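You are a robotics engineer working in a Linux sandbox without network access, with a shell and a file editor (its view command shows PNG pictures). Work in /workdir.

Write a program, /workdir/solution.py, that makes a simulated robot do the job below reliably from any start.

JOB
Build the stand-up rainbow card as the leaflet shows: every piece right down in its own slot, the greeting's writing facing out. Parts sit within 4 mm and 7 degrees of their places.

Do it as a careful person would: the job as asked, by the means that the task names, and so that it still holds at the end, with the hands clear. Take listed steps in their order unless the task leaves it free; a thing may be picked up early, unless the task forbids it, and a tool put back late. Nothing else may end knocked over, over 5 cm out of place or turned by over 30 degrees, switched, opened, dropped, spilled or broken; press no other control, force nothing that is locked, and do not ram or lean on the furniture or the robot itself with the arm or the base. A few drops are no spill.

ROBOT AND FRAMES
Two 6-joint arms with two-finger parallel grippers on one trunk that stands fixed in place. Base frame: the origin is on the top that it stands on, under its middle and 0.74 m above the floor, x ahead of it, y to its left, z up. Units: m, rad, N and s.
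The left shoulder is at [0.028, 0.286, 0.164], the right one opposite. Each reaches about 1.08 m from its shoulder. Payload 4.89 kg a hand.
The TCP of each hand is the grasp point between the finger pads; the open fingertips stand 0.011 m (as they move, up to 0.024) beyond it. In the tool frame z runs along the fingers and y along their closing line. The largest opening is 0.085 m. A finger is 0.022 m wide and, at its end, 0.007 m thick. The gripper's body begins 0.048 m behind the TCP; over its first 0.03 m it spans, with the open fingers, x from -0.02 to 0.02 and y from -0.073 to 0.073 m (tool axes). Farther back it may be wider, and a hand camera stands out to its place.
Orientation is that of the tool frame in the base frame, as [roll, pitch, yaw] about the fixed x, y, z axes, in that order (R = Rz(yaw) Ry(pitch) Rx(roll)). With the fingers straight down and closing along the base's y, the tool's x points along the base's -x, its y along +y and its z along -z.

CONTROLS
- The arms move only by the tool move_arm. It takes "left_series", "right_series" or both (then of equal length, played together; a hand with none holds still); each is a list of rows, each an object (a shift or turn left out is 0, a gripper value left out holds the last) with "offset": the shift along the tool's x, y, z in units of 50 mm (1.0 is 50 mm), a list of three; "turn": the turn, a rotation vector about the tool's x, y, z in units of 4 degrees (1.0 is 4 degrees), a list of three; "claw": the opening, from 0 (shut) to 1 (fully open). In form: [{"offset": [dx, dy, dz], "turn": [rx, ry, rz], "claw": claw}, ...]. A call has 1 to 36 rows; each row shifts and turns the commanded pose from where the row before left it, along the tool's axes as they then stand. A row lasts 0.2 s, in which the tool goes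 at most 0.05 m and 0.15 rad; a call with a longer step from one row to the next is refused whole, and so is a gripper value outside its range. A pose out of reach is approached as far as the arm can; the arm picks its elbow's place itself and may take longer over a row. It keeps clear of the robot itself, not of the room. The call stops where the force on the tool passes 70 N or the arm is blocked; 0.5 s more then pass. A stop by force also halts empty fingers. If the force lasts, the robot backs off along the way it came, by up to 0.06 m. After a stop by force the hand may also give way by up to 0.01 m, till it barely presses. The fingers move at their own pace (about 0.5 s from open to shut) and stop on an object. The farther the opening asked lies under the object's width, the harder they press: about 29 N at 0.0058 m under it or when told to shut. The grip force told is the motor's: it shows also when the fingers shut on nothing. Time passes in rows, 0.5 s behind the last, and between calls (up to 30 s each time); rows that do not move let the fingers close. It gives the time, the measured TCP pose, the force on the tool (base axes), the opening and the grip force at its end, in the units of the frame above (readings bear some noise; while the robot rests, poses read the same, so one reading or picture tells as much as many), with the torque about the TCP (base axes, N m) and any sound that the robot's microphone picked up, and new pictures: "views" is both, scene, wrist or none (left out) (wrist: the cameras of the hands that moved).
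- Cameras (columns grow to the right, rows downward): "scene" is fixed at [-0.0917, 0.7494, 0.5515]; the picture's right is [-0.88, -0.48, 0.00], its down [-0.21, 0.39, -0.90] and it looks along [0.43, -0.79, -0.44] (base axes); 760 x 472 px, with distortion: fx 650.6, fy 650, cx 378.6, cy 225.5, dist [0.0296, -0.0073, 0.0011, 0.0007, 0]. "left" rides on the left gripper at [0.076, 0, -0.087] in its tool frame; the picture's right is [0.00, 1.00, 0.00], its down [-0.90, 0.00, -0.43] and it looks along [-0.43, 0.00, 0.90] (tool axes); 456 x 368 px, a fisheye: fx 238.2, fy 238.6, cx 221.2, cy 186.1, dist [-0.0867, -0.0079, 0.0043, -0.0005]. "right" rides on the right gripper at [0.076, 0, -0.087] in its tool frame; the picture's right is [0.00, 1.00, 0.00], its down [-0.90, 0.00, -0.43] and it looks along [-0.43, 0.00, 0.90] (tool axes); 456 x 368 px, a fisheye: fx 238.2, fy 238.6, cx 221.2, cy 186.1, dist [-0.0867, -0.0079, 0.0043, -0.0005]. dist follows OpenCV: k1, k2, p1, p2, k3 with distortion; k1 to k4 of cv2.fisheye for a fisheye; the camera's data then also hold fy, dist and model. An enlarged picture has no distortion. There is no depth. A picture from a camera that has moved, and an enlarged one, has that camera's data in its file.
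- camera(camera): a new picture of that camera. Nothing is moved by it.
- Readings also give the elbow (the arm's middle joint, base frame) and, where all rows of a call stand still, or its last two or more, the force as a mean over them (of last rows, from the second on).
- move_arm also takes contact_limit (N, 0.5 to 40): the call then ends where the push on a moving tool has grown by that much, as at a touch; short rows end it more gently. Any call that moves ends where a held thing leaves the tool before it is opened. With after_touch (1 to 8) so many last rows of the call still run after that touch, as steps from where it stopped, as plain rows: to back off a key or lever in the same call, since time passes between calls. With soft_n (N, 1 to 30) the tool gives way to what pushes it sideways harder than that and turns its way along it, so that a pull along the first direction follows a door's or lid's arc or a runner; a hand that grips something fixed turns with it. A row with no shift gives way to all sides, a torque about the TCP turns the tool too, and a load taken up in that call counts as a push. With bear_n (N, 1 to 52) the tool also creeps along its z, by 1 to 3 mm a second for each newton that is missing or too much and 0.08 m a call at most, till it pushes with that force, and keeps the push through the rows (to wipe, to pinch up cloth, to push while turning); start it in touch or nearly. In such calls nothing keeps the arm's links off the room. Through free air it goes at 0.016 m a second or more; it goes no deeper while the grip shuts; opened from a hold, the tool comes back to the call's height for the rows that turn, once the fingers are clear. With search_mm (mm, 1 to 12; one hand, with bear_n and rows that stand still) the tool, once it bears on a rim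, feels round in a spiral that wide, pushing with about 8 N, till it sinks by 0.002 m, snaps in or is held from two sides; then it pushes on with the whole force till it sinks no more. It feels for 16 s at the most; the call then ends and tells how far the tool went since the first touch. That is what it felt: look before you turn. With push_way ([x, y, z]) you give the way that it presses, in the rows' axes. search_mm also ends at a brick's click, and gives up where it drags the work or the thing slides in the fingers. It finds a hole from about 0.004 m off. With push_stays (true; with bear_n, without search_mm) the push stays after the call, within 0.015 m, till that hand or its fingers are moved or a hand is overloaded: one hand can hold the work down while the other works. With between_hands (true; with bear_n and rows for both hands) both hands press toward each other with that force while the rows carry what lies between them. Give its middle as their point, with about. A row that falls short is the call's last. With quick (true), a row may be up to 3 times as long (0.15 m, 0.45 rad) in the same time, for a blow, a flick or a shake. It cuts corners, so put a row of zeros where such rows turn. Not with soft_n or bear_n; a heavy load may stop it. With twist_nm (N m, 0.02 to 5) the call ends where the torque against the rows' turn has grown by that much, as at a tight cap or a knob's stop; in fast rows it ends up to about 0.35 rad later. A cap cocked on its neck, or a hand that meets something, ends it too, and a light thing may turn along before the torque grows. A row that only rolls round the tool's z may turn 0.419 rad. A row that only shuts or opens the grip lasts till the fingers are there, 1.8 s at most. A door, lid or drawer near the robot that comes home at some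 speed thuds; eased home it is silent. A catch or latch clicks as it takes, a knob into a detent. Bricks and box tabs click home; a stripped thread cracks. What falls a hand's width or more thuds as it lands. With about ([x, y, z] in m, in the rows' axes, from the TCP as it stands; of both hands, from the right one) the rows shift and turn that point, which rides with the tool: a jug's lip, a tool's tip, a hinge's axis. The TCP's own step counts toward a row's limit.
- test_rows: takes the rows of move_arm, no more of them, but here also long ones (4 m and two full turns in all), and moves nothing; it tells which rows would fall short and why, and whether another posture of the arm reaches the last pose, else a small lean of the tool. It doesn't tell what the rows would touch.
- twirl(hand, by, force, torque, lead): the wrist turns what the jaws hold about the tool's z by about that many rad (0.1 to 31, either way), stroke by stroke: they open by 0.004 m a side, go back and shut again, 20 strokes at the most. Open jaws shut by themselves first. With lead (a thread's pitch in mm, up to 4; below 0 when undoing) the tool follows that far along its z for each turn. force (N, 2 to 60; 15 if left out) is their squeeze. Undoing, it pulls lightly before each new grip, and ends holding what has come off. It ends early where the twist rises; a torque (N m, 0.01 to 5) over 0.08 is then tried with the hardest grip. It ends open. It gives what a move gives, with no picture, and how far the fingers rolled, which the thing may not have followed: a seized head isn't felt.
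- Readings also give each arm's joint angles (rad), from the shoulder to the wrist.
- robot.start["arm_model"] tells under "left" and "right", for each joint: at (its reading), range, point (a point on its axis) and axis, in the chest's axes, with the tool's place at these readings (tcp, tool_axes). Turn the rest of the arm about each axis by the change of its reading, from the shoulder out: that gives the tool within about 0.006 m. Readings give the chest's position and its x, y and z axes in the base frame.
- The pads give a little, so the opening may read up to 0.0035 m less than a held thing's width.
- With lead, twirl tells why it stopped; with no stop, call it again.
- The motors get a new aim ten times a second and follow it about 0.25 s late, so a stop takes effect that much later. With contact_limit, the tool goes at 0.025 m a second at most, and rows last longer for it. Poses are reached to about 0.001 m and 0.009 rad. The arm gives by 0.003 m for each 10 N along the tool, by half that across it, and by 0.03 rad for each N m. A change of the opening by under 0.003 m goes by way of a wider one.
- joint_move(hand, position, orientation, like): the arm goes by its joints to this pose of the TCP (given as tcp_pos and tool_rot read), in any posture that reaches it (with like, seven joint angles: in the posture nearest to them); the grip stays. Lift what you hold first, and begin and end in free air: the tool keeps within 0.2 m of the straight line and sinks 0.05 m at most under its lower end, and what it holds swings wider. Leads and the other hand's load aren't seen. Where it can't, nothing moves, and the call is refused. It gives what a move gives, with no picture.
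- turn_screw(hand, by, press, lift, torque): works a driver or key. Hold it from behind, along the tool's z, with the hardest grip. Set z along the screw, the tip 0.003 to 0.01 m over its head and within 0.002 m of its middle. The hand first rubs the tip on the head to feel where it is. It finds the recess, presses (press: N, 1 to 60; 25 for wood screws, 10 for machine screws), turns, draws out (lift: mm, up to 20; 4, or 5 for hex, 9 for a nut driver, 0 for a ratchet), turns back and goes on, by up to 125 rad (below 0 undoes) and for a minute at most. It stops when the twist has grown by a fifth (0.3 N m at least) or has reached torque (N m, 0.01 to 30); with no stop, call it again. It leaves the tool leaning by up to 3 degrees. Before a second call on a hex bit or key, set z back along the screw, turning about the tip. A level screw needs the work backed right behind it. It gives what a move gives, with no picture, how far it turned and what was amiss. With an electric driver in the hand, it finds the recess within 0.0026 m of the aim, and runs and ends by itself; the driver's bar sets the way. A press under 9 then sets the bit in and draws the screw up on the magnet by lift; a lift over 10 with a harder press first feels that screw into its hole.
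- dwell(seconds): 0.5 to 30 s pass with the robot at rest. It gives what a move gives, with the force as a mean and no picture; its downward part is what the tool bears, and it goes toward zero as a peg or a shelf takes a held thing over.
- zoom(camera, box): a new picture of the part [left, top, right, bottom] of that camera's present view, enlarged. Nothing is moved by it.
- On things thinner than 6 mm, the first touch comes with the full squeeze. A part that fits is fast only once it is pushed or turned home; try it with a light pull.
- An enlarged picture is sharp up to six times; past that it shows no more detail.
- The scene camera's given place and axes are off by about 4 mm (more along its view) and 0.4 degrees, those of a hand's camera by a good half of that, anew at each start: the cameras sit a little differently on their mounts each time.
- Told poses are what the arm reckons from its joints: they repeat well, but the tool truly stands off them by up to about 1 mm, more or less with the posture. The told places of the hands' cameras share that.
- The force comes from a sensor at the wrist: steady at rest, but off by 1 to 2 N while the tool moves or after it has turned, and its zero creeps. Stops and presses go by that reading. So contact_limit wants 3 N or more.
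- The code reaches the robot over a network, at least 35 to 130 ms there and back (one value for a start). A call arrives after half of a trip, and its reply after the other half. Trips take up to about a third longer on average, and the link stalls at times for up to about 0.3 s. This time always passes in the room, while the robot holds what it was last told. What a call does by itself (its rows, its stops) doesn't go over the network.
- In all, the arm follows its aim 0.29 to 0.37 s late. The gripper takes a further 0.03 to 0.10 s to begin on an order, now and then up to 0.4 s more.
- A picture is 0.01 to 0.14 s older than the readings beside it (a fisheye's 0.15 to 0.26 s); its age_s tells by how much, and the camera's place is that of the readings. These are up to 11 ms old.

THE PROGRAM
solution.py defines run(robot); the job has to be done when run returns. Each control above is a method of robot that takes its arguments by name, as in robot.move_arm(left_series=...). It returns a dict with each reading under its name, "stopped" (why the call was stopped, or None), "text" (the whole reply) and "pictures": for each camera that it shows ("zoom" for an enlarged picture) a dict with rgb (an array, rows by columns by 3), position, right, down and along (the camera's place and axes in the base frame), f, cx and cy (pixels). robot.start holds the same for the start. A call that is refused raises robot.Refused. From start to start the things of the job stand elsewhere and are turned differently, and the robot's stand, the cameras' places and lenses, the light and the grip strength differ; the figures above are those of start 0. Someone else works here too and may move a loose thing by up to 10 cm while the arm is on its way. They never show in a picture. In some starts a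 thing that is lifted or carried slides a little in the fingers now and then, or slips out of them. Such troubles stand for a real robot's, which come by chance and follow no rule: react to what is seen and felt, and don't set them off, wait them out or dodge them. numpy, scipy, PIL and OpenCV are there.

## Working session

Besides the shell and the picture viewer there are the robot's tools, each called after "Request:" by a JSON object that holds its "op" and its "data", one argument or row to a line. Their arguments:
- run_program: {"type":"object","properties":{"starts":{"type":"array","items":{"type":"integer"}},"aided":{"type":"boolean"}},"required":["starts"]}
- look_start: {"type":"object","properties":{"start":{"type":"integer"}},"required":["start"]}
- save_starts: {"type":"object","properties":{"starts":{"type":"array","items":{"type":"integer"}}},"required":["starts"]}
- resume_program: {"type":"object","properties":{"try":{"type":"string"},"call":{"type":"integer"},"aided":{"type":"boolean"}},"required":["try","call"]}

Start 0 reads:
time_s: 0.0
left_tcp_pos: [0.5352, 0.169, 0.3423]
left_tool_rot: [-3.141, 0.0, -3.14]
left_force: [0.0, 0.0, 0.0]
left_ft_torque: [0.0, 0.0, 0.0]
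left_finger_gap: 0.0851
left_finger_force: 0.0
left_joint angles: [0.234, 0.068, 0.0, 1.513, 1.58, 1.571, 0.236]
left_elbow: [0.086, 0.407, 0.5879]
right_tcp_pos: [0.6528, -0.2929, 0.3098]
right_tool_rot: [-3.142, 0.0, -3.14]
right_force: [0.0, 0.0, 0.0]
right_ft_torque: [0.0, 0.0, 0.0]
right_finger_gap: 0.0851
right_finger_force: 0.0
right_joint angles: [-0.012, 0.237, 0.0, 1.398, 1.635, 1.571, -0.012]
right_elbow: [0.1601, -0.414, 0.5771]
chest position: [0.0002, -0.0002, 0.1639]
chest axes: [[1.0, 0.0004, 0.0], [-0.0004, 1.0, 0.0], [0.0, 0.0, 1.0]]
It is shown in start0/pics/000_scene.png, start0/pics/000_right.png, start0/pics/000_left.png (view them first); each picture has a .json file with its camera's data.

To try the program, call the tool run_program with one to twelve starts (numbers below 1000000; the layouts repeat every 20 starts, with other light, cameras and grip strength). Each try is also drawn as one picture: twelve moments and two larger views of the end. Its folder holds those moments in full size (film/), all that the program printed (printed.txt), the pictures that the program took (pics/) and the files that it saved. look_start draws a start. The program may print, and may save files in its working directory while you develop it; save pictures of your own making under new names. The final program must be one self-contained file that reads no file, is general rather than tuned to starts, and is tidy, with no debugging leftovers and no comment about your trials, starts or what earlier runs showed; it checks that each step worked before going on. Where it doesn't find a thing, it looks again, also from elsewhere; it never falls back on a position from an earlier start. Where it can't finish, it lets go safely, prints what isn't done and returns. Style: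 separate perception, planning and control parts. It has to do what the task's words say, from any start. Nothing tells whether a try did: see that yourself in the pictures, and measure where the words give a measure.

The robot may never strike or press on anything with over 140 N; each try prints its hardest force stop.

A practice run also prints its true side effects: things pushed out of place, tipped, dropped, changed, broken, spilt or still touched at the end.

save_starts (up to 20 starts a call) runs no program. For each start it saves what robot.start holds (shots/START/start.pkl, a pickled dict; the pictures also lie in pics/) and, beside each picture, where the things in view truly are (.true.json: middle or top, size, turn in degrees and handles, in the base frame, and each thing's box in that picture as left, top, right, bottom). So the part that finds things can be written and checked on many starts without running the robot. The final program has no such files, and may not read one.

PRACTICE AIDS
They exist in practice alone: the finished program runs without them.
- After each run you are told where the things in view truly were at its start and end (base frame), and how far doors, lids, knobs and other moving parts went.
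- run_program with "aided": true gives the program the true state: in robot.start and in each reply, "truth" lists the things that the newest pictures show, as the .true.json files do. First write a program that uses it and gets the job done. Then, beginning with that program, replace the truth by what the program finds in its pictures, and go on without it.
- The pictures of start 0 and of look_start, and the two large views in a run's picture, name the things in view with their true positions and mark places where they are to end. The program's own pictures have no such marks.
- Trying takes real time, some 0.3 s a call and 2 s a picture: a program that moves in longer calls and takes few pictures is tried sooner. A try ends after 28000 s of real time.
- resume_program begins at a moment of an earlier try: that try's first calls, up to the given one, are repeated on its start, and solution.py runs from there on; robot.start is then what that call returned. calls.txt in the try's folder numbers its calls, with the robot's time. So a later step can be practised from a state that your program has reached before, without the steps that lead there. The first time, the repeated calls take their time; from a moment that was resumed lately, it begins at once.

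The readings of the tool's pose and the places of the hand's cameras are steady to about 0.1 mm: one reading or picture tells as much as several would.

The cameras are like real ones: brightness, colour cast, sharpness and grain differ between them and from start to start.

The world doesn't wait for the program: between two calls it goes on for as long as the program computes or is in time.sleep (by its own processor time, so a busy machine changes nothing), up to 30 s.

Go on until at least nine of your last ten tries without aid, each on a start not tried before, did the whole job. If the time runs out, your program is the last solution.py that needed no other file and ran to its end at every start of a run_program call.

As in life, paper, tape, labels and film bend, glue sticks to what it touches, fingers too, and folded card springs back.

```bash
cd /workdir; ls -laR . | head -50; cat start0/pics/*.json; nproc; free -g
```

```text
.:
total 16
drwxr-xr-x  4 agent agent 4096 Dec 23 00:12 .
drwxr-xr-x 22 root  root  4096 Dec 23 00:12 ..
drwxr-xr-x  2 agent agent 4096 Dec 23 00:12 pics
drwxr-xr-x  3 agent agent 4096 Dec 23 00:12 start0

./pics:
total 8
drwxr-xr-x 2 agent agent 4096 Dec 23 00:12 .
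drwxr-xr-x 4 agent agent 4096 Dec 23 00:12 ..

./start0:
total 12
drwxr-xr-x 3 agent agent 4096 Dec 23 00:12 .
drwxr-xr-x 4 agent agent 4096 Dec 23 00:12 ..
drwxr-xr-x 2 agent agent 4096 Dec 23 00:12 pics

./start0/pics:
total 1060
drwxr-xr-x 2 agent agent   4096 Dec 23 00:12 .
drwxr-xr-x 3 agent agent   4096 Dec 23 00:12 ..
-rw-r--r-- 1 agent agent    267 Jan  1  1970 000_left.json
-rw-r--r-- 1 agent agent 265200 Jan  1  1970 000_left.png
-rw-r--r-- 1 agent agent    273 Jan  1  1970 000_right.json
-rw-r--r-- 1 agent agent 223410 Jan  1  1970 000_right.png
-rw-r--r-- 1 agent agent    276 Jan  1  1970 000_scene.json
-rw-r--r-- 1 agent agent 571010 Jan  1  1970 000_scene.png
{"position": [0.46, 0.1682, 0.4305], "right": [-0.0018, 1.0, 0.0004], "down": [0.9024, 0.0014, 0.431], "along": [0.431, 0.0012, -0.9024], "f": 238.2, "cx": 221.2, "cy": 186.1, "fy": 238.6, "dist": [-0.0867, -0.0079, 0.0043, -0.0005], "model": "fisheye", "age_s": 0.2}{"position": [0.5758, -0.2934, 0.3966], "right": [-0.0019, 1.0, 0.0007], "down": [0.9023, 0.0014, 0.4311], "along": [0.431, 0.0016, -0.9023], "f": 238.2, "cx": 221.2, "cy": 186.1, "fy": 238.6, "dist": [-0.0867, -0.0079, 0.0043, -0.0005], "model": "fisheye", "age_s": 0.233}{"position": [-0.0917, 0.7494, 0.5515], "right": [-0.8754, -0.4834, 0.0], "down": [-0.2128, 0.3855, -0.8978], "along": [0.434, -0.786, -0.4403], "f": 650.6, "cx": 378.6, "cy": 225.5, "fy": 650.0, "dist": [0.0296, -0.0073, 0.0011, 0.0007, 0], "model": "radial", "age_s": 0.106}2
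               total        used        free      shared  buff/cache   available
Mem:               3           0           3           0           0           3
Swap:              0           0           0
```

View /workdir/start0/pics/000_scene.png

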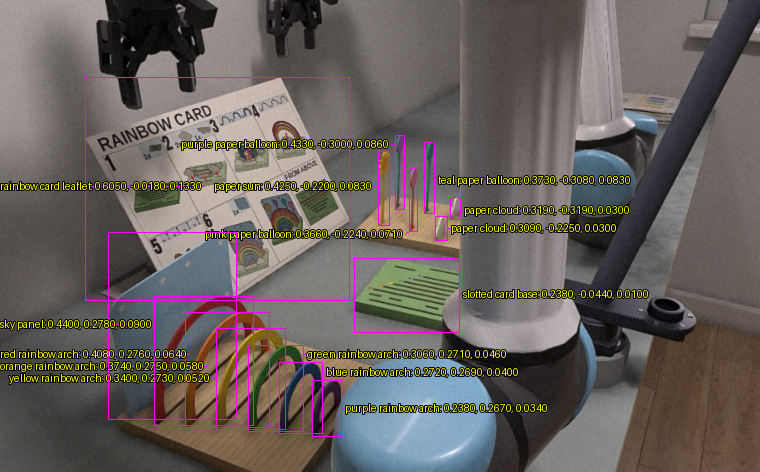

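View /workdir/start0/pics/000_right.png

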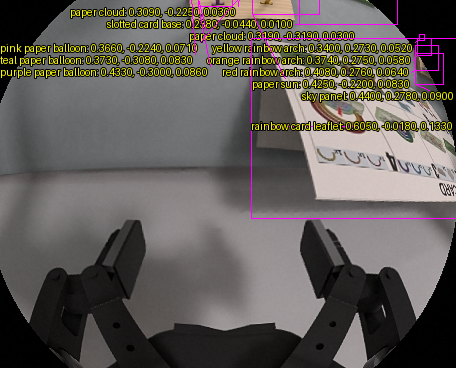

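View /workdir/start0/pics/000_left.png

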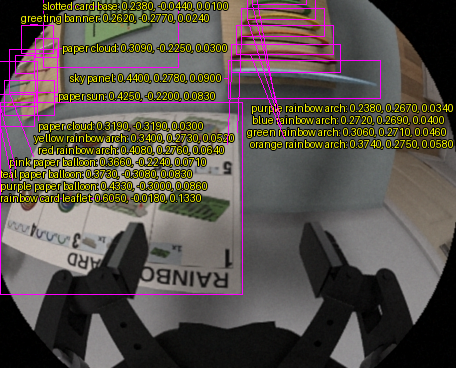

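Request:
{"op": "save_starts", "data": {
  "starts": [0,1,2,3,4,5,6,7]
}}

```text
shots/0: start.pkl, pics/000_scene.true.json, pics/000_right.true.json, pics/000_left.true.json
shots/1: start.pkl, pics/000_scene.true.json, pics/000_right.true.json, pics/000_left.true.json
shots/2: start.pkl, pics/000_scene.true.json, pics/000_right.true.json, pics/000_left.true.json
shots/3: start.pkl, pics/000_scene.true.json, pics/000_right.true.json, pics/000_left.true.json
shots/4: start.pkl, pics/000_scene.true.json, pics/000_right.true.json, pics/000_left.true.json
shots/5: start.pkl, pics/000_scene.true.json, pics/000_right.true.json, pics/000_left.true.json
shots/6: start.pkl, pics/000_scene.true.json, pics/000_right.true.json, pics/000_left.true.json
shots/7: start.pkl, pics/000_scene.true.json, pics/000_right.true.json, pics/000_left.true.json
```

```bash
cd /workdir; ls shots/0 shots/0/pics; cat shots/0/pics/000_left.true.json; echo; python3 -c "
import pickle
d=pickle.load(open('shots/0/start.pkl','rb'))
for k,v in d.items():
    if k=='pictures':
        for c,p in v.items(): print(c,{a:(b if a!='rgb' else b.shape) for a,b in p.items()})
    else: print(k,repr(v))
"; python3 -c "import cv2,scipy,numpy,sys;print(cv2.__version__,scipy.__version__,numpy.__version__,sys.version)"; pip list 2>/dev/null
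```

```text
shots/0:
pics
start.pkl

shots/0/pics:
000_left.json
000_left.png
000_left.true.json
000_right.json
000_right.png
000_right.true.json
000_scene.json
000_scene.png
000_scene.true.json
{"time_s": 0.0, "things": [{"name": "slotted card base", "centre": [0.238, -0.044, 0.01], "size": [0.21, 0.145, 0.019], "yaw": 6.0, "tilt": 0, "foot_top_z": [0.0, 0.019], "box": [43, -49, 178, 67]}, {"name": "greeting banner", "centre": [0.262, -0.277, 0.024], "size": [0.088, 0.003, 0.039], "yaw": -84.0, "tilt": 0, "foot_top_z": [0.004, 0.043], "box": [21, 25, 53, 53]}, {"name": "paper cloud", "centre": [0.309, -0.225, 0.03], "size": [0.06, 0.003, 0.051], "yaw": -84.0, "tilt": 0, "foot_top_z": [0.004, 0.055], "box": [35, 38, 58, 57]}, {"name": "paper cloud", "centre": [0.319, -0.319, 0.03], "size": [0.06, 0.003, 0.051], "yaw": -84.0, "tilt": 0, "foot_top_z": [0.004, 0.055], "box": [15, 55, 34, 73]}, {"name": "purple rainbow arch", "centre": [0.238, 0.267, 0.034], "size": [0.064, 0.003, 0.059], "yaw": -87.0, "tilt": 0, "foot_top_z": [0.004, 0.063], "box": [255, -27, 296, -10]}, {"name": "blue rainbow arch", "centre": [0.272, 0.269, 0.04], "size": [0.088, 0.003, 0.071], "yaw": -87.0, "tilt": 0, "foot_top_z": [0.004, 0.075], "box": [252, -17, 306, 4]}, {"name": "green rainbow arch", "centre": [0.306, 0.271, 0.046], "size": [0.112, 0.003, 0.083], "yaw": -87.0, "tilt": 0, "foot_top_z": [0.004, 0.087], "box": [247, -6, 315, 19]}, {"name": "yellow rainbow arch", "centre": [0.34, 0.273, 0.052], "size": [0.136, 0.003, 0.095], "yaw": -87.0, "tilt": 0, "foot_top_z": [0.004, 0.099], "box": [241, 8, 324, 36]}, {"name": "orange rainbow arch", "centre": [0.374, 0.275, 0.058], "size": [0.16, 0.003, 0.107], "yaw": -87.0, "tilt": 0, "foot_top_z": [0.004, 0.111], "box": [236, 25, 333, 54]}, {"name":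 "red rainbow arch", "centre": [0.408, 0.276, 0.064], "size": [0.184, 0.003, 0.119], "yaw": -87.0, "tilt": 0, "foot_top_z": [0.004, 0.123], "box": [231, 44, 340, 72]}, {"name": "pink paper balloon", "centre": [0.366, -0.224, 0.071], "size": [0.03, 0.003, 0.133], "yaw": -84.0, "tilt": 0, "foot_top_z": [0.004, 0.137], "box": [9, 49, 57, 92]}, {"name": "teal paper balloon", "centre": [0.373, -0.308, 0.083], "size": [0.03, 0.003, 0.157], "yaw": -84.0, "tilt": 1, "foot_top_z": [0.004, 0.161], "box": [-7, 61, 37, 106]}, {"name": "purple paper balloon", "centre": [0.433, -0.3, 0.086], "size": [0.03, 0.003, 0.163], "yaw": -84.0, "tilt": 1, "foot_top_z": [0.004, 0.167], "box": [-10, 94, 34, 126]}, {"name": "paper sun", "centre": [0.425, -0.22, 0.083], "size": [0.048, 0.003, 0.157], "yaw": -84.0, "tilt": 1, "foot_top_z": [0.004, 0.161], "box": [4, 80, 54, 115]}, {"name": "sky panel", "centre": [0.44, 0.278, 0.09], "size": [0.2, 0.003, 0.172], "yaw": -87.0, "tilt": 1, "foot_top_z": [0.004, 0.176], "box": [228, 60, 380, 98]}, {"name": "rainbow card leaflet", "centre": [0.605, -0.018, 0.133], "size": [0.42, 0.193, 0.265], "yaw": -93.0, "tilt": 0, "foot_top_z": [0.0, 0.265], "box": [0, 102, 242, 294]}]}
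stopped None
text 'time_s: 0.0\nleft_tcp_pos: [0.5352, 0.169, 0.3423]\nleft_tool_rot: [-3.141, 0.0, -3.14]\nleft_force: [0.0, 0.0, 0.0]\nleft_ft_torque: [0.0, 0.0, 0.0]\nleft_finger_gap: 0.0851\nleft_finger_force: 0.0\nleft_joint angles: [0.234, 0.068, 0.0, 1.513, 1.58, 1.571, 0.236]\nleft_elbow: [0.086, 0.407, 0.5879]\nright_tcp_pos: [0.6528, -0.2929, 0.3098]\nright_tool_rot: [-3.142, 0.0, -3.14]\nright_force: [0.0, 0.0, 0.0]\nright_ft_torque: [0.0, 0.0, 0.0]\nright_finger_gap: 0.0851\nright_finger_force: 0.0\nright_joint angles: [-0.012, 0.237, 0.0, 1.398, 1.635, 1.571, -0.012]\nright_elbow: [0.1601, -0.414, 0.5771]\nchest position: [0.0002, -0.0002, 0.1639]\nchest axes: [[1.0, 0.0004, 0.0], [-0.0004, 1.0, 0.0], [0.0, 0.0, 1.0]]'
time_s 0.0
left_tcp_pos [0.5352, 0.169, 0.3423]
left_tool_rot [-3.141, 0.0, -3.14]
left_force [0.0, 0.0, 0.0]
left_ft_torque [0.0, 0.0, 0.0]
left_finger_gap 0.0851
left_finger_force 0.0
left_joint angles [0.234, 0.068, 0.0, 1.513, 1.58, 1.571, 0.236]
left_elbow [0.086, 0.407, 0.5879]
right_tcp_pos [0.6528, -0.2929, 0.3098]
right_tool_rot [-3.142, 0.0, -3.14]
right_force [0.0, 0.0, 0.0]
right_ft_torque [0.0, 0.0, 0.0]
right_finger_gap 0.0851
right_finger_force 0.0
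right_joint angles [-0.012, 0.237, 0.0, 1.398, 1.635, 1.571, -0.012]
right_elbow [0.1601, -0.414, 0.5771]
chest position [0.0002, -0.0002, 0.1639]
chest axes [[1.0, 0.0004, 0.0], [-0.0004, 1.0, 0.0], [0.0, 0.0, 1.0]]
scene {'position': array([-0.0917,  0.7494,  0.5515]), 'right': array([-0.8754, -0.4834,  0.    ]), 'down': array([-0.2128,  0.3855, -0.8978]), 'along': array([ 0.434 , -0.786 , -0.4403]), 'f': 650.6, 'cx': 378.6, 'cy': 225.5, 'fy': 650.0, 'dist': array([ 0.0296, -0.0073,  0.0011,  0.0007,  0.    ]), 'model': 'radial', 'age_s': 0.106, 'rgb': (472, 760, 3)}
right {'position': array([ 0.5758, -0.2934,  0.3966]), 'right': array([-1.9e-03,  1.0e+00,  7.0e-04]), 'down': array([0.9023, 0.0014, 0.4311]), 'along': array([ 0.431 ,  0.0016, -0.9023]), 'f': 238.2, 'cx': 221.2, 'cy': 186.1, 'fy': 238.6, 'dist': array([-0.0867, -0.0079,  0.0043, -0.0005]), 'model': 'fisheye', 'age_s': 0.233, 'rgb': (368, 456, 3)}
left {'position': array([0.46  , 0.1682, 0.4305]), 'right': array([-1.8e-03,  1.0e+00,  4.0e-04]), 'down': array([0.9024, 0.0014, 0.431 ]), 'along': array([ 0.431 ,  0.0012, -0.9024]), 'f': 238.2, 'cx': 221.2, 'cy': 186.1, 'fy': 238.6, 'dist': array([-0.0867, -0.0079,  0.0043, -0.0005]), 'model': 'fisheye', 'age_s': 0.2, 'rgb': (368, 456, 3)}
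arm_model {'left': {'at': [0.23457, 0.06754, 0.0, 1.5125, 1.58005, 1.57115, 0.23527], 'range': [[-2.96706, 2.96706], [-1.65806, 1.95477], [0.0, 0.0], [0.03491, 2.86234], [-1.15192, 4.76475], [-2.96706, 2.96706], [-3.05433, 3.05433]], 'point': [[0.06, 0.42, 0.0], [0.0279, 0.2858, 0.0], [0.0279, 0.2858, 0.0], [0.0863, 0.4065, 0.4241], [0.4675, 0.3154, 0.4204], [0.438, 0.1919, 0.4204], [0.5353, 0.1687, 0.3204]], 'axis': [[0.0, 0.0, -1.0], [0.2324, 0.9726, 0.0], [0.0, 0.0, 0.0], [0.2324, 0.9726, 0.0], [-0.2324, -0.9726, 0.0], [0.9726, -0.2324, 0.0], [0.0, -0.0003, 1.0]], 'slides': [False, False, False, False, False, False, False], 'tcp': [0.5353, 0.1688, 0.1784], 'tool_axes': [[-1.0, -0.0008, 0.0], [-0.0008, 1.0, 0.0003], [0.0, 0.0003, -1.0]]}, 'right': {'at': [-0.01222, 0.23684, 0.0, 1.39871, 1.6359, 1.57027, -0.01292], 'range': [[-2.96706, 2.96706], [-1.65806, 1.95477], [0.0, 0.0], [0.03491, 2.86234], [-1.15192, 4.76475], [-2.96706, 2.96706], [-3.05433, 3.05433]], 'point': [[0.06, -0.42, 0.0], [0.0617, -0.282, 0.0], [0.0617, -0.282, 0.0], [0.1598, -0.4142, 0.4132], [0.551, -0.419, 0.3877], [0.5525, -0.292, 0.3877], [0.6525, -0.2931, 0.2878]], 'axis': [[0.0, 0.0, 1.0], [0.0122, 0.9999, 0.0], [0.0, 0.0, 0.0], [0.0122, 0.9999, 0.0], [-0.0122, -0.9999, 0.0], [-0.9999, 0.0122, -0.0002], [0.0002, 0.0004, -1.0]], 'slides': [False, False, False, False, False, False, False], 'tcp': [0.6526, -0.2931, 0.1457], 'tool_axes': [[-1.0, -0.0007, -0.0002], [-0.0007, 1.0, 0.0004], [0.0002, 0.0004, -1.0]]}}
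4.12.0 1.16.1 2.3.5 3.13.15 (main, Aug  5 2026, 12:25:43) [GCC 15.3.0]
```

Request:
{"op": "save_starts", "data": {
  "starts": [8,9,10,11,12,13,14,15,16,17,18,19]
}}

```text
shots/8: start.pkl, pics/000_scene.true.json, pics/000_right.true.json, pics/000_left.true.json
shots/9: start.pkl, pics/000_scene.true.json, pics/000_right.true.json, pics/000_left.true.json
shots/10: start.pkl, pics/000_scene.true.json, pics/000_right.true.json, pics/000_left.true.json
shots/11: start.pkl, pics/000_scene.true.json, pics/000_right.true.json, pics/000_left.true.json
shots/12: start.pkl, pics/000_scene.true.json, pics/000_right.true.json, pics/000_left.true.json
shots/13: start.pkl, pics/000_scene.true.json, pics/000_right.true.json, pics/000_left.true.json
shots/14: start.pkl, pics/000_scene.true.json, pics/000_right.true.json, pics/000_left.true.json
shots/15: start.pkl, pics/000_scene.true.json, pics/000_right.true.json, pics/000_left.true.json
shots/16: start.pkl, pics/000_scene.true.json, pics/000_right.true.json, pics/000_left.true.json
shots/17: start.pkl, pics/000_scene.true.json, pics/000_right.true.json, pics/000_left.true.json
shots/18: start.pkl, pics/000_scene.true.json, pics/000_right.true.json, pics/000_left.true.json
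shots/19: start.pkl, pics/000_scene.true.json, pics/000_right.true.json, pics/000_left.true.json
```

```bash
cd /workdir; cat > show_truth.py <<'E'
import json,glob,pickle
for s in range(20):
    th={}
    for f in glob.glob(f'shots/{s}/pics/*.true.json'):
        for t in json.load(open(f))['things']:
            th[(t['name'],tuple(t['centre']))]=t
    d=pickle.load(open(f'shots/{s}/start.pkl','rb'))
    print('== start',s,d['left_tcp_pos'],d['right_tcp_pos'],d['chest position'],d['pictures']['scene']['position'],d['pictures']['scene']['along'])
    for k,t in sorted(th.items()):
        print('  ',t['name'].ljust(24),t['centre'],t['size'],t['yaw'],t['tilt'])
E
python3 show_truth.py | head -120; python3 -c "
import cv2,numpy as np
ims=[cv2.resize(cv2.imread(f'shots/{s}/pics/000_scene.png'),(475,295),interpolation=cv2.INTER_AREA) for s in range(20)]
cv2.imwrite('pics/all_scene.png',np.vstack([np.hstack(ims[i*4:i*4+4]) for i in range(5)]))
"
```

```text
== start 0 [0.5352, 0.169, 0.3423] [0.6528, -0.2929, 0.3098] [0.0002, -0.0002, 0.1639] [-0.0917  0.7494  0.5515] [ 0.434  -0.786  -0.4403]
   blue rainbow arch        [0.272, 0.269, 0.04] [0.088, 0.003, 0.071] -87.0 0
   green rainbow arch       [0.306, 0.271, 0.046] [0.112, 0.003, 0.083] -87.0 0
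   greeting banner          [0.262, -0.277, 0.024] [0.088, 0.003, 0.039] -84.0 0
   orange rainbow arch      [0.374, 0.275, 0.058] [0.16, 0.003, 0.107] -87.0 0
   paper cloud              [0.309, -0.225, 0.03] [0.06, 0.003, 0.051] -84.0 0
   paper cloud              [0.319, -0.319, 0.03] [0.06, 0.003, 0.051] -84.0 0
   paper sun                [0.425, -0.22, 0.083] [0.048, 0.003, 0.157] -84.0 1
   pink paper balloon       [0.366, -0.224, 0.071] [0.03, 0.003, 0.133] -84.0 0
   purple paper balloon     [0.433, -0.3, 0.086] [0.03, 0.003, 0.163] -84.0 1
   purple rainbow arch      [0.238, 0.267, 0.034] [0.064, 0.003, 0.059] -87.0 0
   rainbow card leaflet     [0.605, -0.018, 0.133] [0.42, 0.193, 0.265] -93.0 0
   red rainbow arch         [0.408, 0.276, 0.064] [0.184, 0.003, 0.119] -87.0 0
   sky panel                [0.44, 0.278, 0.09] [0.2, 0.003, 0.172] -87.0 1
   slotted card base        [0.238, -0.044, 0.01] [0.21, 0.145, 0.019] 6.0 0
   teal paper balloon       [0.373, -0.308, 0.083] [0.03, 0.003, 0.157] -84.0 1
   yellow rainbow arch      [0.34, 0.273, 0.052] [0.136, 0.003, 0.095] -87.0 0
== start 1 [0.2624, 0.7666, 0.2661] [0.4748, 0.0098, 0.2752] [0.0001, 0.0001, 0.1639] [ 0.0098 -0.6608  0.356 ] [ 0.3912  0.8796 -0.2708]
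   blue rainbow arch        [0.226, 0.393, 0.04] [0.088, 0.003, 0.071] -80.0 0
   green rainbow arch       [0.26, 0.398, 0.046] [0.112, 0.003, 0.083] -80.0 0
   greeting banner          [0.21, -0.144, 0.024] [0.088, 0.003, 0.039] -91.0 0
   orange rainbow arch      [0.327, 0.41, 0.058] [0.16, 0.003, 0.107] -80.0 0
   paper cloud              [0.261, -0.192, 0.03] [0.06, 0.003, 0.051] -91.0 0
   paper cloud              [0.263, -0.098, 0.03] [0.06, 0.003, 0.051] -91.0 0
   paper sun                [0.378, -0.107, 0.083] [0.048, 0.003, 0.157] -91.0 1
   pink paper balloon       [0.319, -0.104, 0.071] [0.03, 0.003, 0.133] -91.0 0
   purple paper balloon     [0.376, -0.187, 0.086] [0.03, 0.003, 0.163] -91.0 1
   purple rainbow arch      [0.193, 0.387, 0.034] [0.064, 0.003, 0.059] -80.0 0
   rainbow card leaflet     [0.546, 0.123, 0.133] [0.42, 0.193, 0.265] -89.0 0
   red rainbow arch         [0.36, 0.416, 0.064] [0.184, 0.003, 0.119] -80.0 0
   sky panel                [0.393, 0.421, 0.09] [0.2, 0.003, 0.172] -80.0 1
   slotted card base        [0.308, 0.114, 0.01] [0.21, 0.145, 0.019] 80.0 0
   teal paper balloon       [0.316, -0.188, 0.083] [0.03, 0.003, 0.157] -91.0 1
   yellow rainbow arch      [0.293, 0.404, 0.052] [0.136, 0.003, 0.095] -80.0 0
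== start 2 [0.6175, 0.3442, 0.2649] [0.5297, -0.1852, 0.364] [-0.0001, -0.0, 0.164] [0.0567 0.7807 0.6558] [ 0.2985 -0.7437 -0.5982]
   blue rainbow arch        [0.272, 0.31, 0.04] [0.088, 0.003, 0.071] -90.0 0
   green rainbow arch       [0.306, 0.31, 0.046] [0.112, 0.003, 0.083] -90.0 0
   greeting banner          [0.263, -0.202, 0.024] [0.088, 0.003, 0.039] -91.0 0
   orange rainbow arch      [0.374, 0.31, 0.058] [0.16, 0.003, 0.107] -90.0 0
   paper cloud              [0.315, -0.25, 0.03] [0.06, 0.003, 0.051] -91.0 0
   paper cloud              [0.316, -0.156, 0.03] [0.06, 0.003, 0.051] -91.0 0
   paper sun                [0.431, -0.164, 0.083] [0.048, 0.003, 0.157] -91.0 1
   pink paper balloon       [0.372, -0.161, 0.071] [0.03, 0.003, 0.133] -91.0 0
   purple paper balloon     [0.43, -0.244, 0.086] [0.03, 0.003, 0.163] -91.0 1
   purple rainbow arch      [0.238, 0.31, 0.034] [0.064, 0.003, 0.059] -90.0 0
   rainbow card leaflet     [0.594, 0.098, 0.133] [0.42, 0.193, 0.265] -88.0 0
   red rainbow arch         [0.408, 0.31, 0.064] [0.184, 0.003, 0.119] -90.0 0
   sky panel                [0.441, 0.31, 0.09] [0.2, 0.003, 0.172] -90.0 1
   slotted card base        [0.212, 0.085, 0.01] [0.21, 0.145, 0.019] 4.0 0
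   teal paper balloon       [0.37, -0.245, 0.083] [0.03, 0.003, 0.157] -91.0 1
   yellow rainbow arch      [0.34, 0.31, 0.052] [0.136, 0.003, 0.095] -90.0 0
== start 3 [0.5116, 0.3107, 0.3576] [0.5325, -0.1776, 0.3317] [0.0001, 0.0002, 0.164] [-0.064   0.0204  0.9861] [ 0.3733  0.0172 -0.9276]
   blue rainbow arch        [0.222, 0.332, 0.04] [0.088, 0.003, 0.071] -95.0 0
   green rainbow arch       [0.256, 0.329, 0.046] [0.112, 0.003, 0.083] -95.0 0
   greeting banner          [0.206, -0.204, 0.024] [0.088, 0.003, 0.039] -93.0 0
   orange rainbow arch      [0.324, 0.323, 0.058] [0.16, 0.003, 0.107] -95.0 0
   paper cloud              [0.256, -0.253, 0.03] [0.06, 0.003, 0.051] -93.0 0
   paper cloud              [0.261, -0.16, 0.03] [0.06, 0.003, 0.051] -93.0 0
   paper sun                [0.376, -0.173, 0.083] [0.048, 0.003, 0.157] -93.0 1
   pink paper balloon       [0.317, -0.167, 0.071] [0.03, 0.003, 0.133] -93.0 0
   purple paper balloon     [0.371, -0.253, 0.086] [0.03, 0.003, 0.163] -93.0 1
   purple rainbow arch      [0.188, 0.335, 0.034] [0.064, 0.003, 0.059] -95.0 0
   rainbow card leaflet     [0.54, 0.074, 0.133] [0.42, 0.193, 0.265] -89.0 0
   red rainbow arch         [0.358, 0.32, 0.064] [0.184, 0.003, 0.119] -95.0 0
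   sky panel                [0.39, 0.317, 0.09] [0.2, 0.003, 0.172] -95.0 1
   slotted card base        [0.195, 0.027, 0.01] [0.21, 0.145, 0.019] 72.0 0
   teal paper balloon       [0.311, -0.251, 0.083] [0.03, 0.003, 0.157] -93.0 1
   yellow rainbow arch      [0.29, 0.326, 0.052] [0.136, 0.003, 0.095] -95.0 0
== start 4 [0.5529, 0.0915, 0.2731] [0.5689, -0.4974, 0.3694] [-0.0001, -0.0, 0.1641] [-0.1118  0.077   1.1176] [ 0.4132 -0.1651 -0.8955]
   blue rainbow arch        [0.228, 0.214, 0.04] [0.088, 0.003, 0.071] -83.0 0
   green rainbow arch       [0.261, 0.219, 0.046] [0.112, 0.003, 0.083] -83.0 0
   greeting banner          [0.208, -0.327, 0.024] [0.088, 0.003, 0.039] -90.0 0
   orange rainbow arch      [0.329, 0.228, 0.058] [0.16, 0.003, 0.107] -83.0 0
   paper cloud              [0.259, -0.28, 0.03] [0.06, 0.003, 0.051] -90.0 0
   paper cloud              [0.26, -0.374, 0.03] [0.06, 0.003, 0.051] -90.0 0
   paper sun                [0.375, -0.287, 0.083] [0.048, 0.003, 0.157] -90.0 1
   pink paper balloon       [0.316, -0.285, 0.071] [0.03, 0.003, 0.133] -90.0 0
   purple paper balloon     [0.375, -0.366, 0.086] [0.03, 0.003, 0.163] -90.0 1
   purple rainbow arch      [0.194, 0.21, 0.034] [0.064, 0.003, 0.059] -83.0 0
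   rainbow card leaflet     [0.542, -0.064, 0.133] [0.42, 0.193, 0.265] -89.0 0
   red rainbow arch         [0.363, 0.232, 0.064] [0.184, 0.003, 0.119] -83.0 0
   sky panel                [0.395, 0.236, 0.09] [0.2, 0.003, 0.172] -83.0 1
   slotted card base        [0.17, -0.074, 0.01] [0.21, 0.145, 0.019] 65.0 0
   teal paper balloon       [0.315, -0.369, 0.083] [0.03, 0.003, 0.157] -90.0 1
   yellow rainbow arch      [0.295, 0.223, 0.052] [0.136, 0.003, 0.095] -83.0 0
== start 5 [0.6123, 0.5123, 0.363] [0.5539, -0.0932, 0.2812] [0.0, -0.0001, 0.1641] [ 0.0527 -0.2005  1.093 ] [ 0.2873  0.3811 -0.8787]
   blue rainbow arch        [0.277, 0.362, 0.04] [0.088, 0.003, 0.071] -95.0 0
   green rainbow arch       [0.311, 0.359, 0.046] [0.112, 0.003, 0.083] -95.0 0
   greeting banner          [0.26, -0.181, 0.024] [0.088, 0.003, 0.039] -90.0 0
   orange rainbow arch      [0.379, 0.353, 0.058] [0.16, 0.003, 0.107] -95.0 0
   paper cloud              [0.312, -0.228, 0.03] [0.06, 0.003, 0.051] -90.0 0
   paper cloud              [0.312, -0.134, 0.03] [0.06, 0.003, 0.051] -90.0 0
   paper sun                [0.427, -0.141, 0.083] [0.048, 0.003, 0.157] -90.0 1
   pink paper balloon       [0.369, -0.139, 0.071] [0.03, 0.003, 0.133] -90.0 0
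   purple paper balloon     [0.427, -0.221, 0.086] [0.03, 0.003, 0.163] -90.0 1
   purple rainbow arch      [0.243, 0.365, 0.034] [0.064, 0.003, 0.059] -95.0 0
   rainbow card leaflet     [0.588, 0.032, 0.133] [0.42, 0.193, 0.265] -89.0 0
   red rainbow arch         [0.412, 0.349, 0.064] [0.184, 0.003, 0.119] -95.0 0
   sky panel                [0.445, 0.346, 0.09] [0.2, 0.003, 0.172] -95.0 1
   slotted card base        [0.189, 0.075, 0.01] [0.21, 0.145, 0.019] 39.0 0
   teal paper balloon       [0.367, -0.223, 0.083] [0.03, 0.003, 0.157] -90.0 1
   yellow rainbow arch      [0.345, 0.356, 0.052] [0.136, 0.003, 0.095] -95.0 0
== start 6 [0.4825, 0.3511, 0.3527] [0.5396, -0.1544, 0.3546] [0.0001, 0.0, 0.1638] [0.0186 0.0773 0.9883] [ 0.362  -0.0122 -0.9321]
   blue rainbow arch        [0.279, 0.364, 0.04] [0.088, 0.003, 0.071] -96.0 0
   green rainbow arch       [0.313, 0.36, 0.046] [0.112, 0.003, 0.083] -96.0 0
   greeting banner          [0.256, -0.185, 0.024] [0.088, 0.003, 0.039] -93.0 0
   orange rainbow arch      [0.38, 0.353, 0.058] [0.16, 0.003, 0.107] -96.0 0
   paper cloud              [0.305, -0.235, 0.03] [0.06, 0.003, 0.051] -93.0 0
   paper cloud              [0.31, -0.141, 0.03] [0.06, 0.003, 0.051] -93.0 0
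   paper sun                [0.425, -0.153, 0.083] [0.048, 0.003, 0.157] -93.0 1
   pink paper balloon       [0.366, -0.148, 0.071] [0.03, 0.003, 0.133] -93.0 0
   purple paper balloon     [0.421, -0.232, 0.086] [0.03, 0.003, 0.163] -93.0 1
   purple rainbow arch      [0.245, 0.367, 0.034] [0.064, 0.003, 0.059] -96.0 0
   rainbow card leaflet     [0.601, 0.049, 0.133] [0.42, 0.193, 0.265] -93.0 0
   red rainbow arch         [0.414, 0.35, 0.064] [0.184, 0.003, 0.119] -96.0 0
   sky panel                [0.447, 0.347, 0.09] [0.2, 0.003, 0.172] -96.0 1
   slotted card base        [0.303, 0.061, 0.01] [0.21, 0.145, 0.019] -34.0 0
   teal paper balloon       [0.361, -0.232, 0.083] [0.03, 0.003, 0.157] -93.0 1
   yellow rainbow arch      [0.347, 0.357, 0.052] [0.136, 0.003, 0.095] -96.0 0
== start 7 [0.5575, 0.0635, 0.3725] [0.4917, -0.4807, 0.3283] [0.0, -0.0, 0.1638] [ 0.0144 -0.786   0.701 ] [ 0.3691  0.6688 -0.6454]Traceback (most recent call last):
  File "/workdir/show_truth.py", line 10, in <module>
    print('  ',t['name'].ljust(24),t['centre'],t['size'],t['yaw'],t['tilt'])
    ~~~~~^^^^^^^^^^^^^^^^^^^^^^^^^^^^^^^^^^^^^^^^^^^^^^^^^^^^^^^^^^^^^^^^^^^
BrokenPipeError: [Errno 32] Broken pipe
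```

View /workdir/pics/all_scene.png

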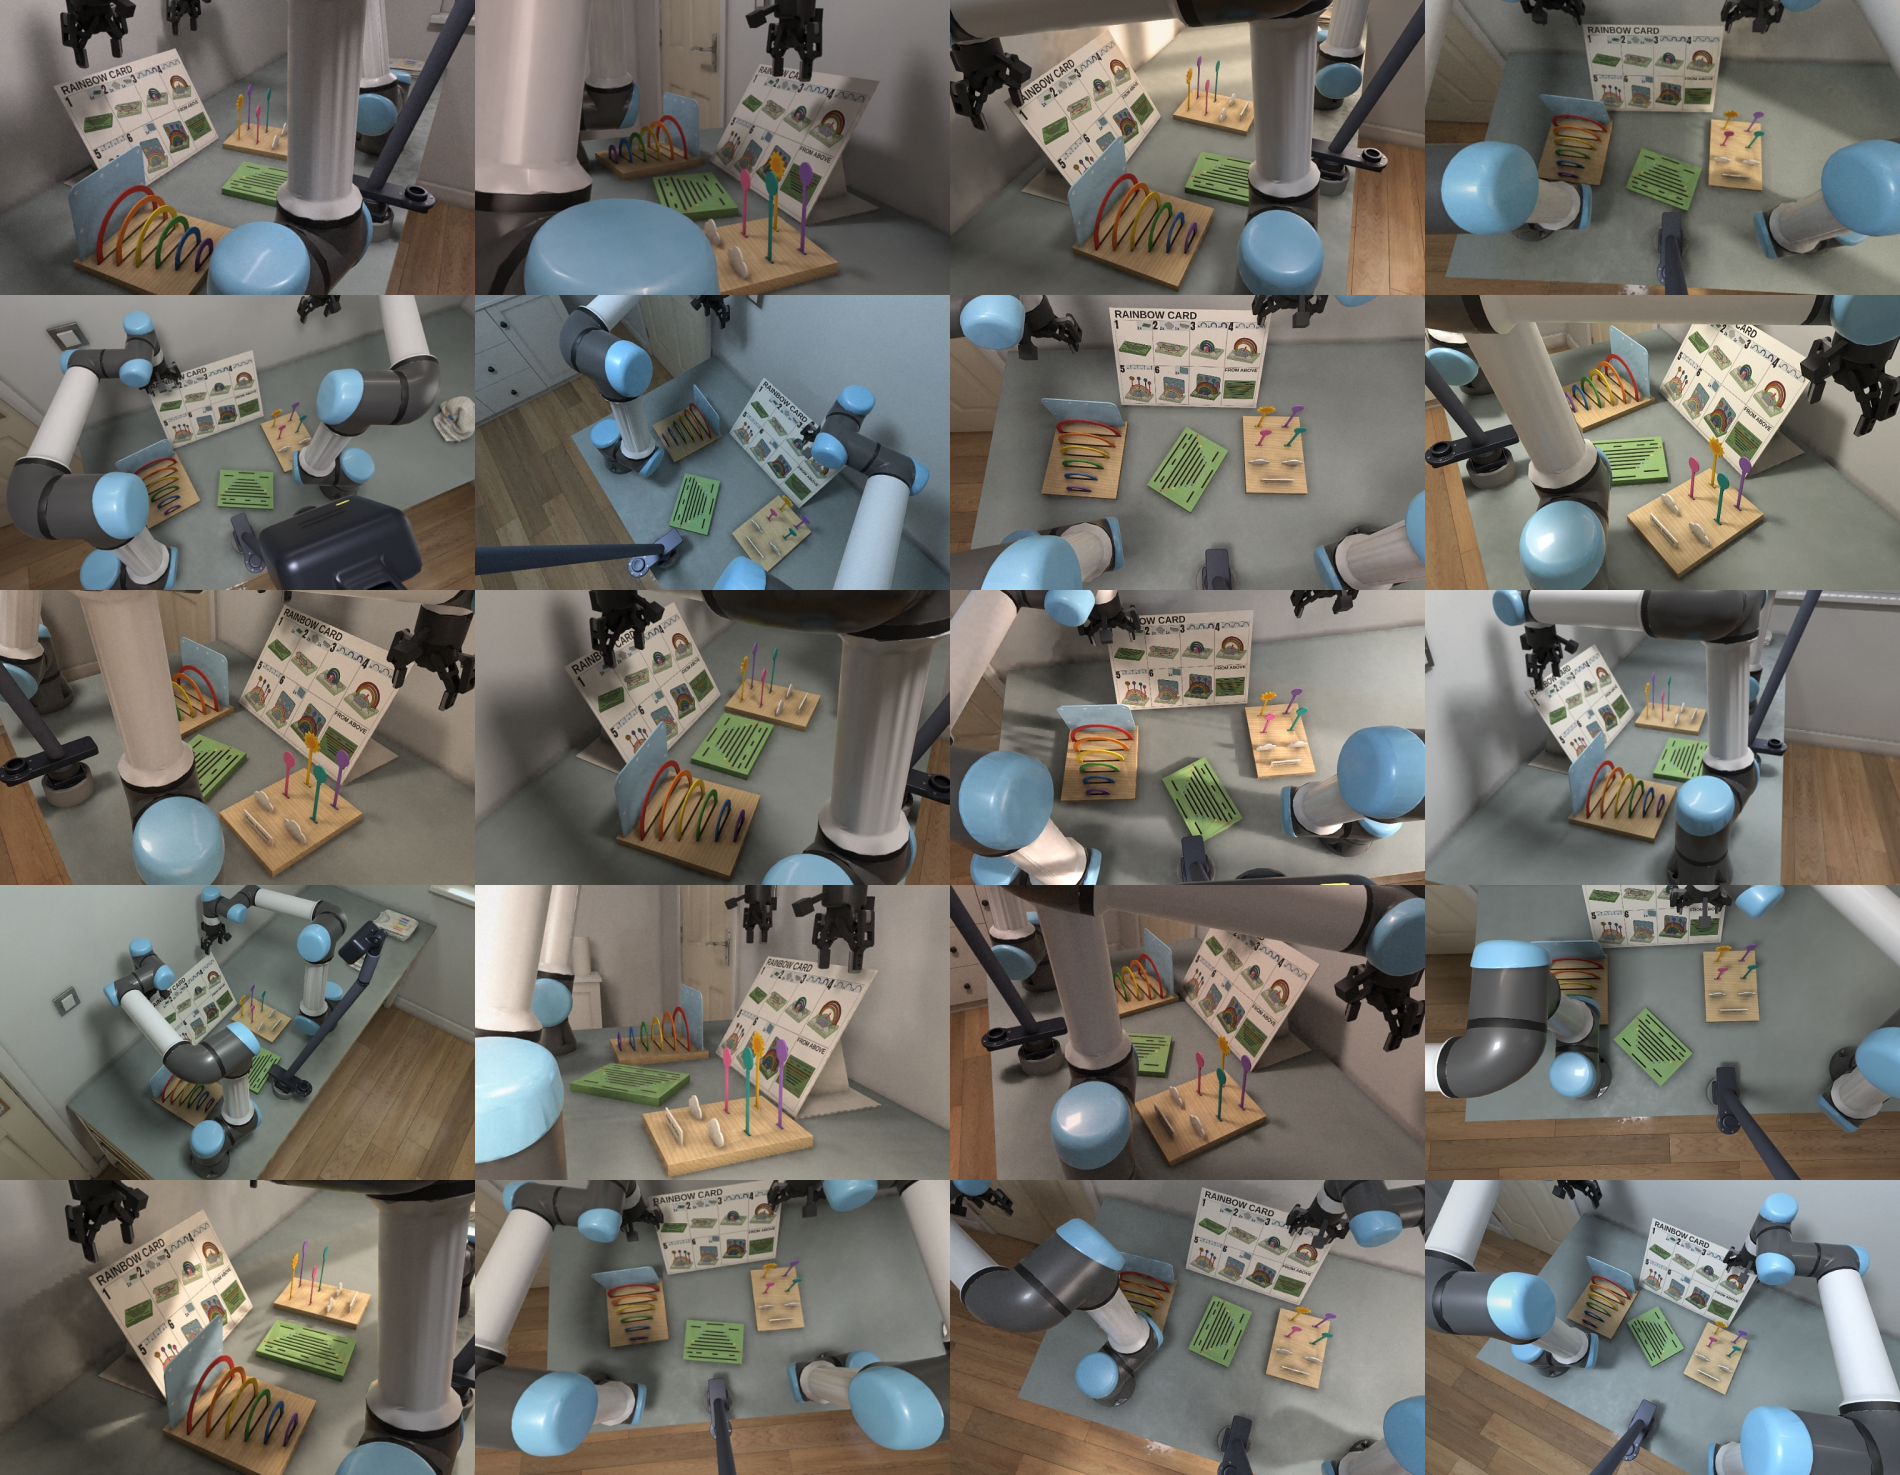

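```bash
cd /workdir; python3 show_truth.py | egrep "==|base|red rain|banner|leaflet" | sed 's/\[0.[0-9]*, 0.[0-9]*, 0.[0-9]*\] \(-\?[0-9.]* [0-9]\)$/\1/' | cut -c1-75
cat > solution.py <<'E'
import numpy as np, cv2
def run(robot):
    def z(name, box, cam='scene'):
        r = robot.zoom(camera=cam, box=box)
        p = r['pictures']['zoom']
        print(name, {k:(v if k!='rgb' else v.shape) for k,v in p.items()})
        cv2.imwrite(name+'.png', p['rgb'][:,:,::-1])
    z('leaf', [250,15,510,185])
    z('l1', [255,35,385,110])
    z('l2', [375,35,505,110])
    z('l3', [255,105,385,180])
    z('l4', [375,105,505,180])
    z('l5', [430,110,500,175])
    z('base', [305,205,460,350])
    z('rack2', [450,170,590,325])
    z('rack1', [140,160,300,335])
E
```

```text
== start 0 [0.5352, 0.169, 0.3423] [0.6528, -0.2929, 0.3098] [0.0002, -0.00
   greeting banner          [0.262, -0.277, 0.024] -84.0 0
   rainbow card leaflet     [0.605, -0.018, 0.133] -93.0 0
   red rainbow arch         [0.408, 0.276, 0.064] -87.0 0
   slotted card base        [0.238, -0.044, 0.01] 6.0 0
== start 1 [0.2624, 0.7666, 0.2661] [0.4748, 0.0098, 0.2752] [0.0001, 0.000
   greeting banner          [0.21, -0.144, 0.024] -91.0 0
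   rainbow card leaflet     [0.546, 0.123, 0.133] -89.0 0
   red rainbow arch         [0.36, 0.416, 0.064] -80.0 0
   slotted card base        [0.308, 0.114, 0.01] 80.0 0
== start 2 [0.6175, 0.3442, 0.2649] [0.5297, -0.1852, 0.364] [-0.0001, -0.0
   greeting banner          [0.263, -0.202, 0.024] -91.0 0
   rainbow card leaflet     [0.594, 0.098, 0.133] -88.0 0
   red rainbow arch         [0.408, 0.31, 0.064] -90.0 0
   slotted card base        [0.212, 0.085, 0.01] 4.0 0
== start 3 [0.5116, 0.3107, 0.3576] [0.5325, -0.1776, 0.3317] [0.0001, 0.00
   greeting banner          [0.206, -0.204, 0.024] -93.0 0
   rainbow card leaflet     [0.54, 0.074, 0.133] -89.0 0
   red rainbow arch         [0.358, 0.32, 0.064] -95.0 0
   slotted card base        [0.195, 0.027, 0.01] 72.0 0
== start 4 [0.5529, 0.0915, 0.2731] [0.5689, -0.4974, 0.3694] [-0.0001, -0.
   greeting banner          [0.208, -0.327, 0.024] -90.0 0
   rainbow card leaflet     [0.542, -0.064, 0.133] -89.0 0
   red rainbow arch         [0.363, 0.232, 0.064] -83.0 0
   slotted card base        [0.17, -0.074, 0.01] 65.0 0
== start 5 [0.6123, 0.5123, 0.363] [0.5539, -0.0932, 0.2812] [0.0, -0.0001,
   greeting banner          [0.26, -0.181, 0.024] -90.0 0
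   rainbow card leaflet     [0.588, 0.032, 0.133] -89.0 0
   red rainbow arch         [0.412, 0.349, 0.064] -95.0 0
   slotted card base        [0.189, 0.075, 0.01] 39.0 0
== start 6 [0.4825, 0.3511, 0.3527] [0.5396, -0.1544, 0.3546] [0.0001, 0.0,
   greeting banner          [0.256, -0.185, 0.024] -93.0 0
   rainbow card leaflet     [0.601, 0.049, 0.133] -93.0 0
   red rainbow arch         [0.414, 0.35, 0.064] -96.0 0
   slotted card base        [0.303, 0.061, 0.01] -34.0 0
== start 7 [0.5575, 0.0635, 0.3725] [0.4917, -0.4807, 0.3283] [0.0, -0.0, 0
   greeting banner          [0.262, -0.357, 0.024] -82.0 0
   rainbow card leaflet     [0.607, -0.089, 0.133] -90.0 0
   red rainbow arch         [0.408, 0.169, 0.064] -83.0 0
   slotted card base        [0.28, -0.114, 0.01] -23.0 0
== start 8 [0.5607, 0.0006, 0.3338] [0.5415, -0.4305, 0.2731] [0.0002, 0.0,
   greeting banner          [0.255, -0.345, 0.024] -90.0 0
   rainbow card leaflet     [0.6, -0.135, 0.133] -92.0 0
   red rainbow arch         [0.411, 0.144, 0.064] -82.0 0
   slotted card base        [0.257, -0.111, 0.01] -158.0 0
== start 9 [0.5449, 0.1329, 0.2969] [0.6102, -0.3922, 0.3003] [-0.0001, 0.0
   greeting banner          [0.269, -0.258, 0.024] -87.0 0
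   rainbow card leaflet     [0.607, -0.015, 0.133] -89.0 0
   red rainbow arch         [0.407, 0.241, 0.064] -82.0 0
   slotted card base        [0.372, -0.032, 0.01] 95.0 0
== start 10 [0.5443, 0.1373, 0.3147] [0.5129, -0.3637, 0.3727] [0.0, -0.000
   greeting banner          [0.261, -0.304, 0.024] -92.0 0
   rainbow card leaflet     [0.598, -0.038, 0.133] -94.0 0
   red rainbow arch         [0.41, 0.228, 0.064] -96.0 0
   slotted card base        [0.191, -0.044, 0.01] -159.0 0
== start 11 [0.5393, 0.1546, 0.3095] [0.5024, -0.2501, 0.3631] [-0.0001, 0.
   greeting banner          [0.205, -0.245, 0.024] -90.0 0
   rainbow card leaflet     [0.547, -0.046, 0.133] -94.0 0
   red rainbow arch         [0.365, 0.254, 0.064] -92.0 0
   slotted card base        [0.188, 0.006, 0.01] 91.0 0
== start 12 [0.5387, 0.1562, 0.3349] [0.5891, -0.272, 0.2853] [0.0002, 0.00
   greeting banner          [0.205, -0.244, 0.024] -89.0 0
   rainbow card leaflet     [0.54, -0.047, 0.133] -90.0 0
   red rainbow arch         [0.365, 0.27, 0.064] -86.0 0
   slotted card base        [0.157, -0.007, 0.01] 96.0 0
== start 13 [0.6489, 0.3286, 0.3069] [0.596, -0.138, 0.2724] [-0.0, 0.0, 0.
   greeting banner          [0.27, -0.196, 0.024] -88.0 0
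   rainbow card leaflet     [0.591, 0.03, 0.133] -90.0 0
   red rainbow arch         [0.415, 0.316, 0.064] -89.0 0
   slotted card base        [0.242, 0.069, 0.01] -41.0 0
== start 14 [0.469, 0.0772, 0.3723] [0.545, -0.4568, 0.2654] [-0.0001, 0.0,
   greeting banner          [0.209, -0.32, 0.024] -84.0 0
   rainbow card leaflet     [0.55, -0.023, 0.133] -86.0 0
   red rainbow arch         [0.364, 0.228, 0.064] -84.0 0
   slotted card base        [0.207, -0.06, 0.01] -28.0 0
== start 15 [0.2078, 0.9171, 0.3257] [0.4671, 0.0835, 0.2984] [-0.0001, 0.0
   greeting banner          [0.255, -0.045, 0.024] -90.0 0
   rainbow card leaflet     [0.584, 0.191, 0.133] -88.0 0
   red rainbow arch         [0.408, 0.46, 0.064] -90.0 0
   slotted card base        [0.148, 0.212, 0.01] -136.0 0
== start 16 [0.6207, 0.2414, 0.3172] [0.6391, -0.4126, 0.2759] [-0.0, 0.000
   greeting banner          [0.266, -0.262, 0.024] -87.0 0
   rainbow card leaflet     [0.602, 0.074, 0.133] -87.0 0
   red rainbow arch         [0.408, 0.243, 0.064] -88.0 0
   slotted card base        [0.311, -0.032, 0.01] 4.0 0
== start 17 [0.5305, 0.1836, 0.2642] [0.5071, -0.2401, 0.3498] [0.0, 0.0002
   greeting banner          [0.26, -0.252, 0.024] -90.0 0
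   rainbow card leaflet     [0.589, -0.055, 0.133] -86.0 0
   red rainbow arch         [0.408, 0.272, 0.064] -87.0 0
   slotted card base        [0.204, -0.005, 0.01] 81.0 0
== start 18 [0.4208, 0.8555, 0.2749] [0.5606, -0.0212, 0.3272] [-0.0001, -0
   greeting banner          [0.265, -0.133, 0.024] -90.0 0
   rainbow card leaflet     [0.607, 0.097, 0.133] -93.0 0
   red rainbow arch         [0.409, 0.428, 0.064] -88.0 0
   slotted card base        [0.331, 0.13, 0.01] -8.0 0
== start 19 [0.5425, 0.4753, 0.3434] [0.5522, -0.1001, 0.2789] [-0.0, 0.000
   greeting banner          [0.255, -0.145, 0.024] -91.0 0
   rainbow card leaflet     [0.579, 0.062, 0.133] -92.0 0
   red rainbow arch         [0.408, 0.36, 0.064] -90.0 0
   slotted card base        [0.314, 0.105, 0.01] 56.0 0
```

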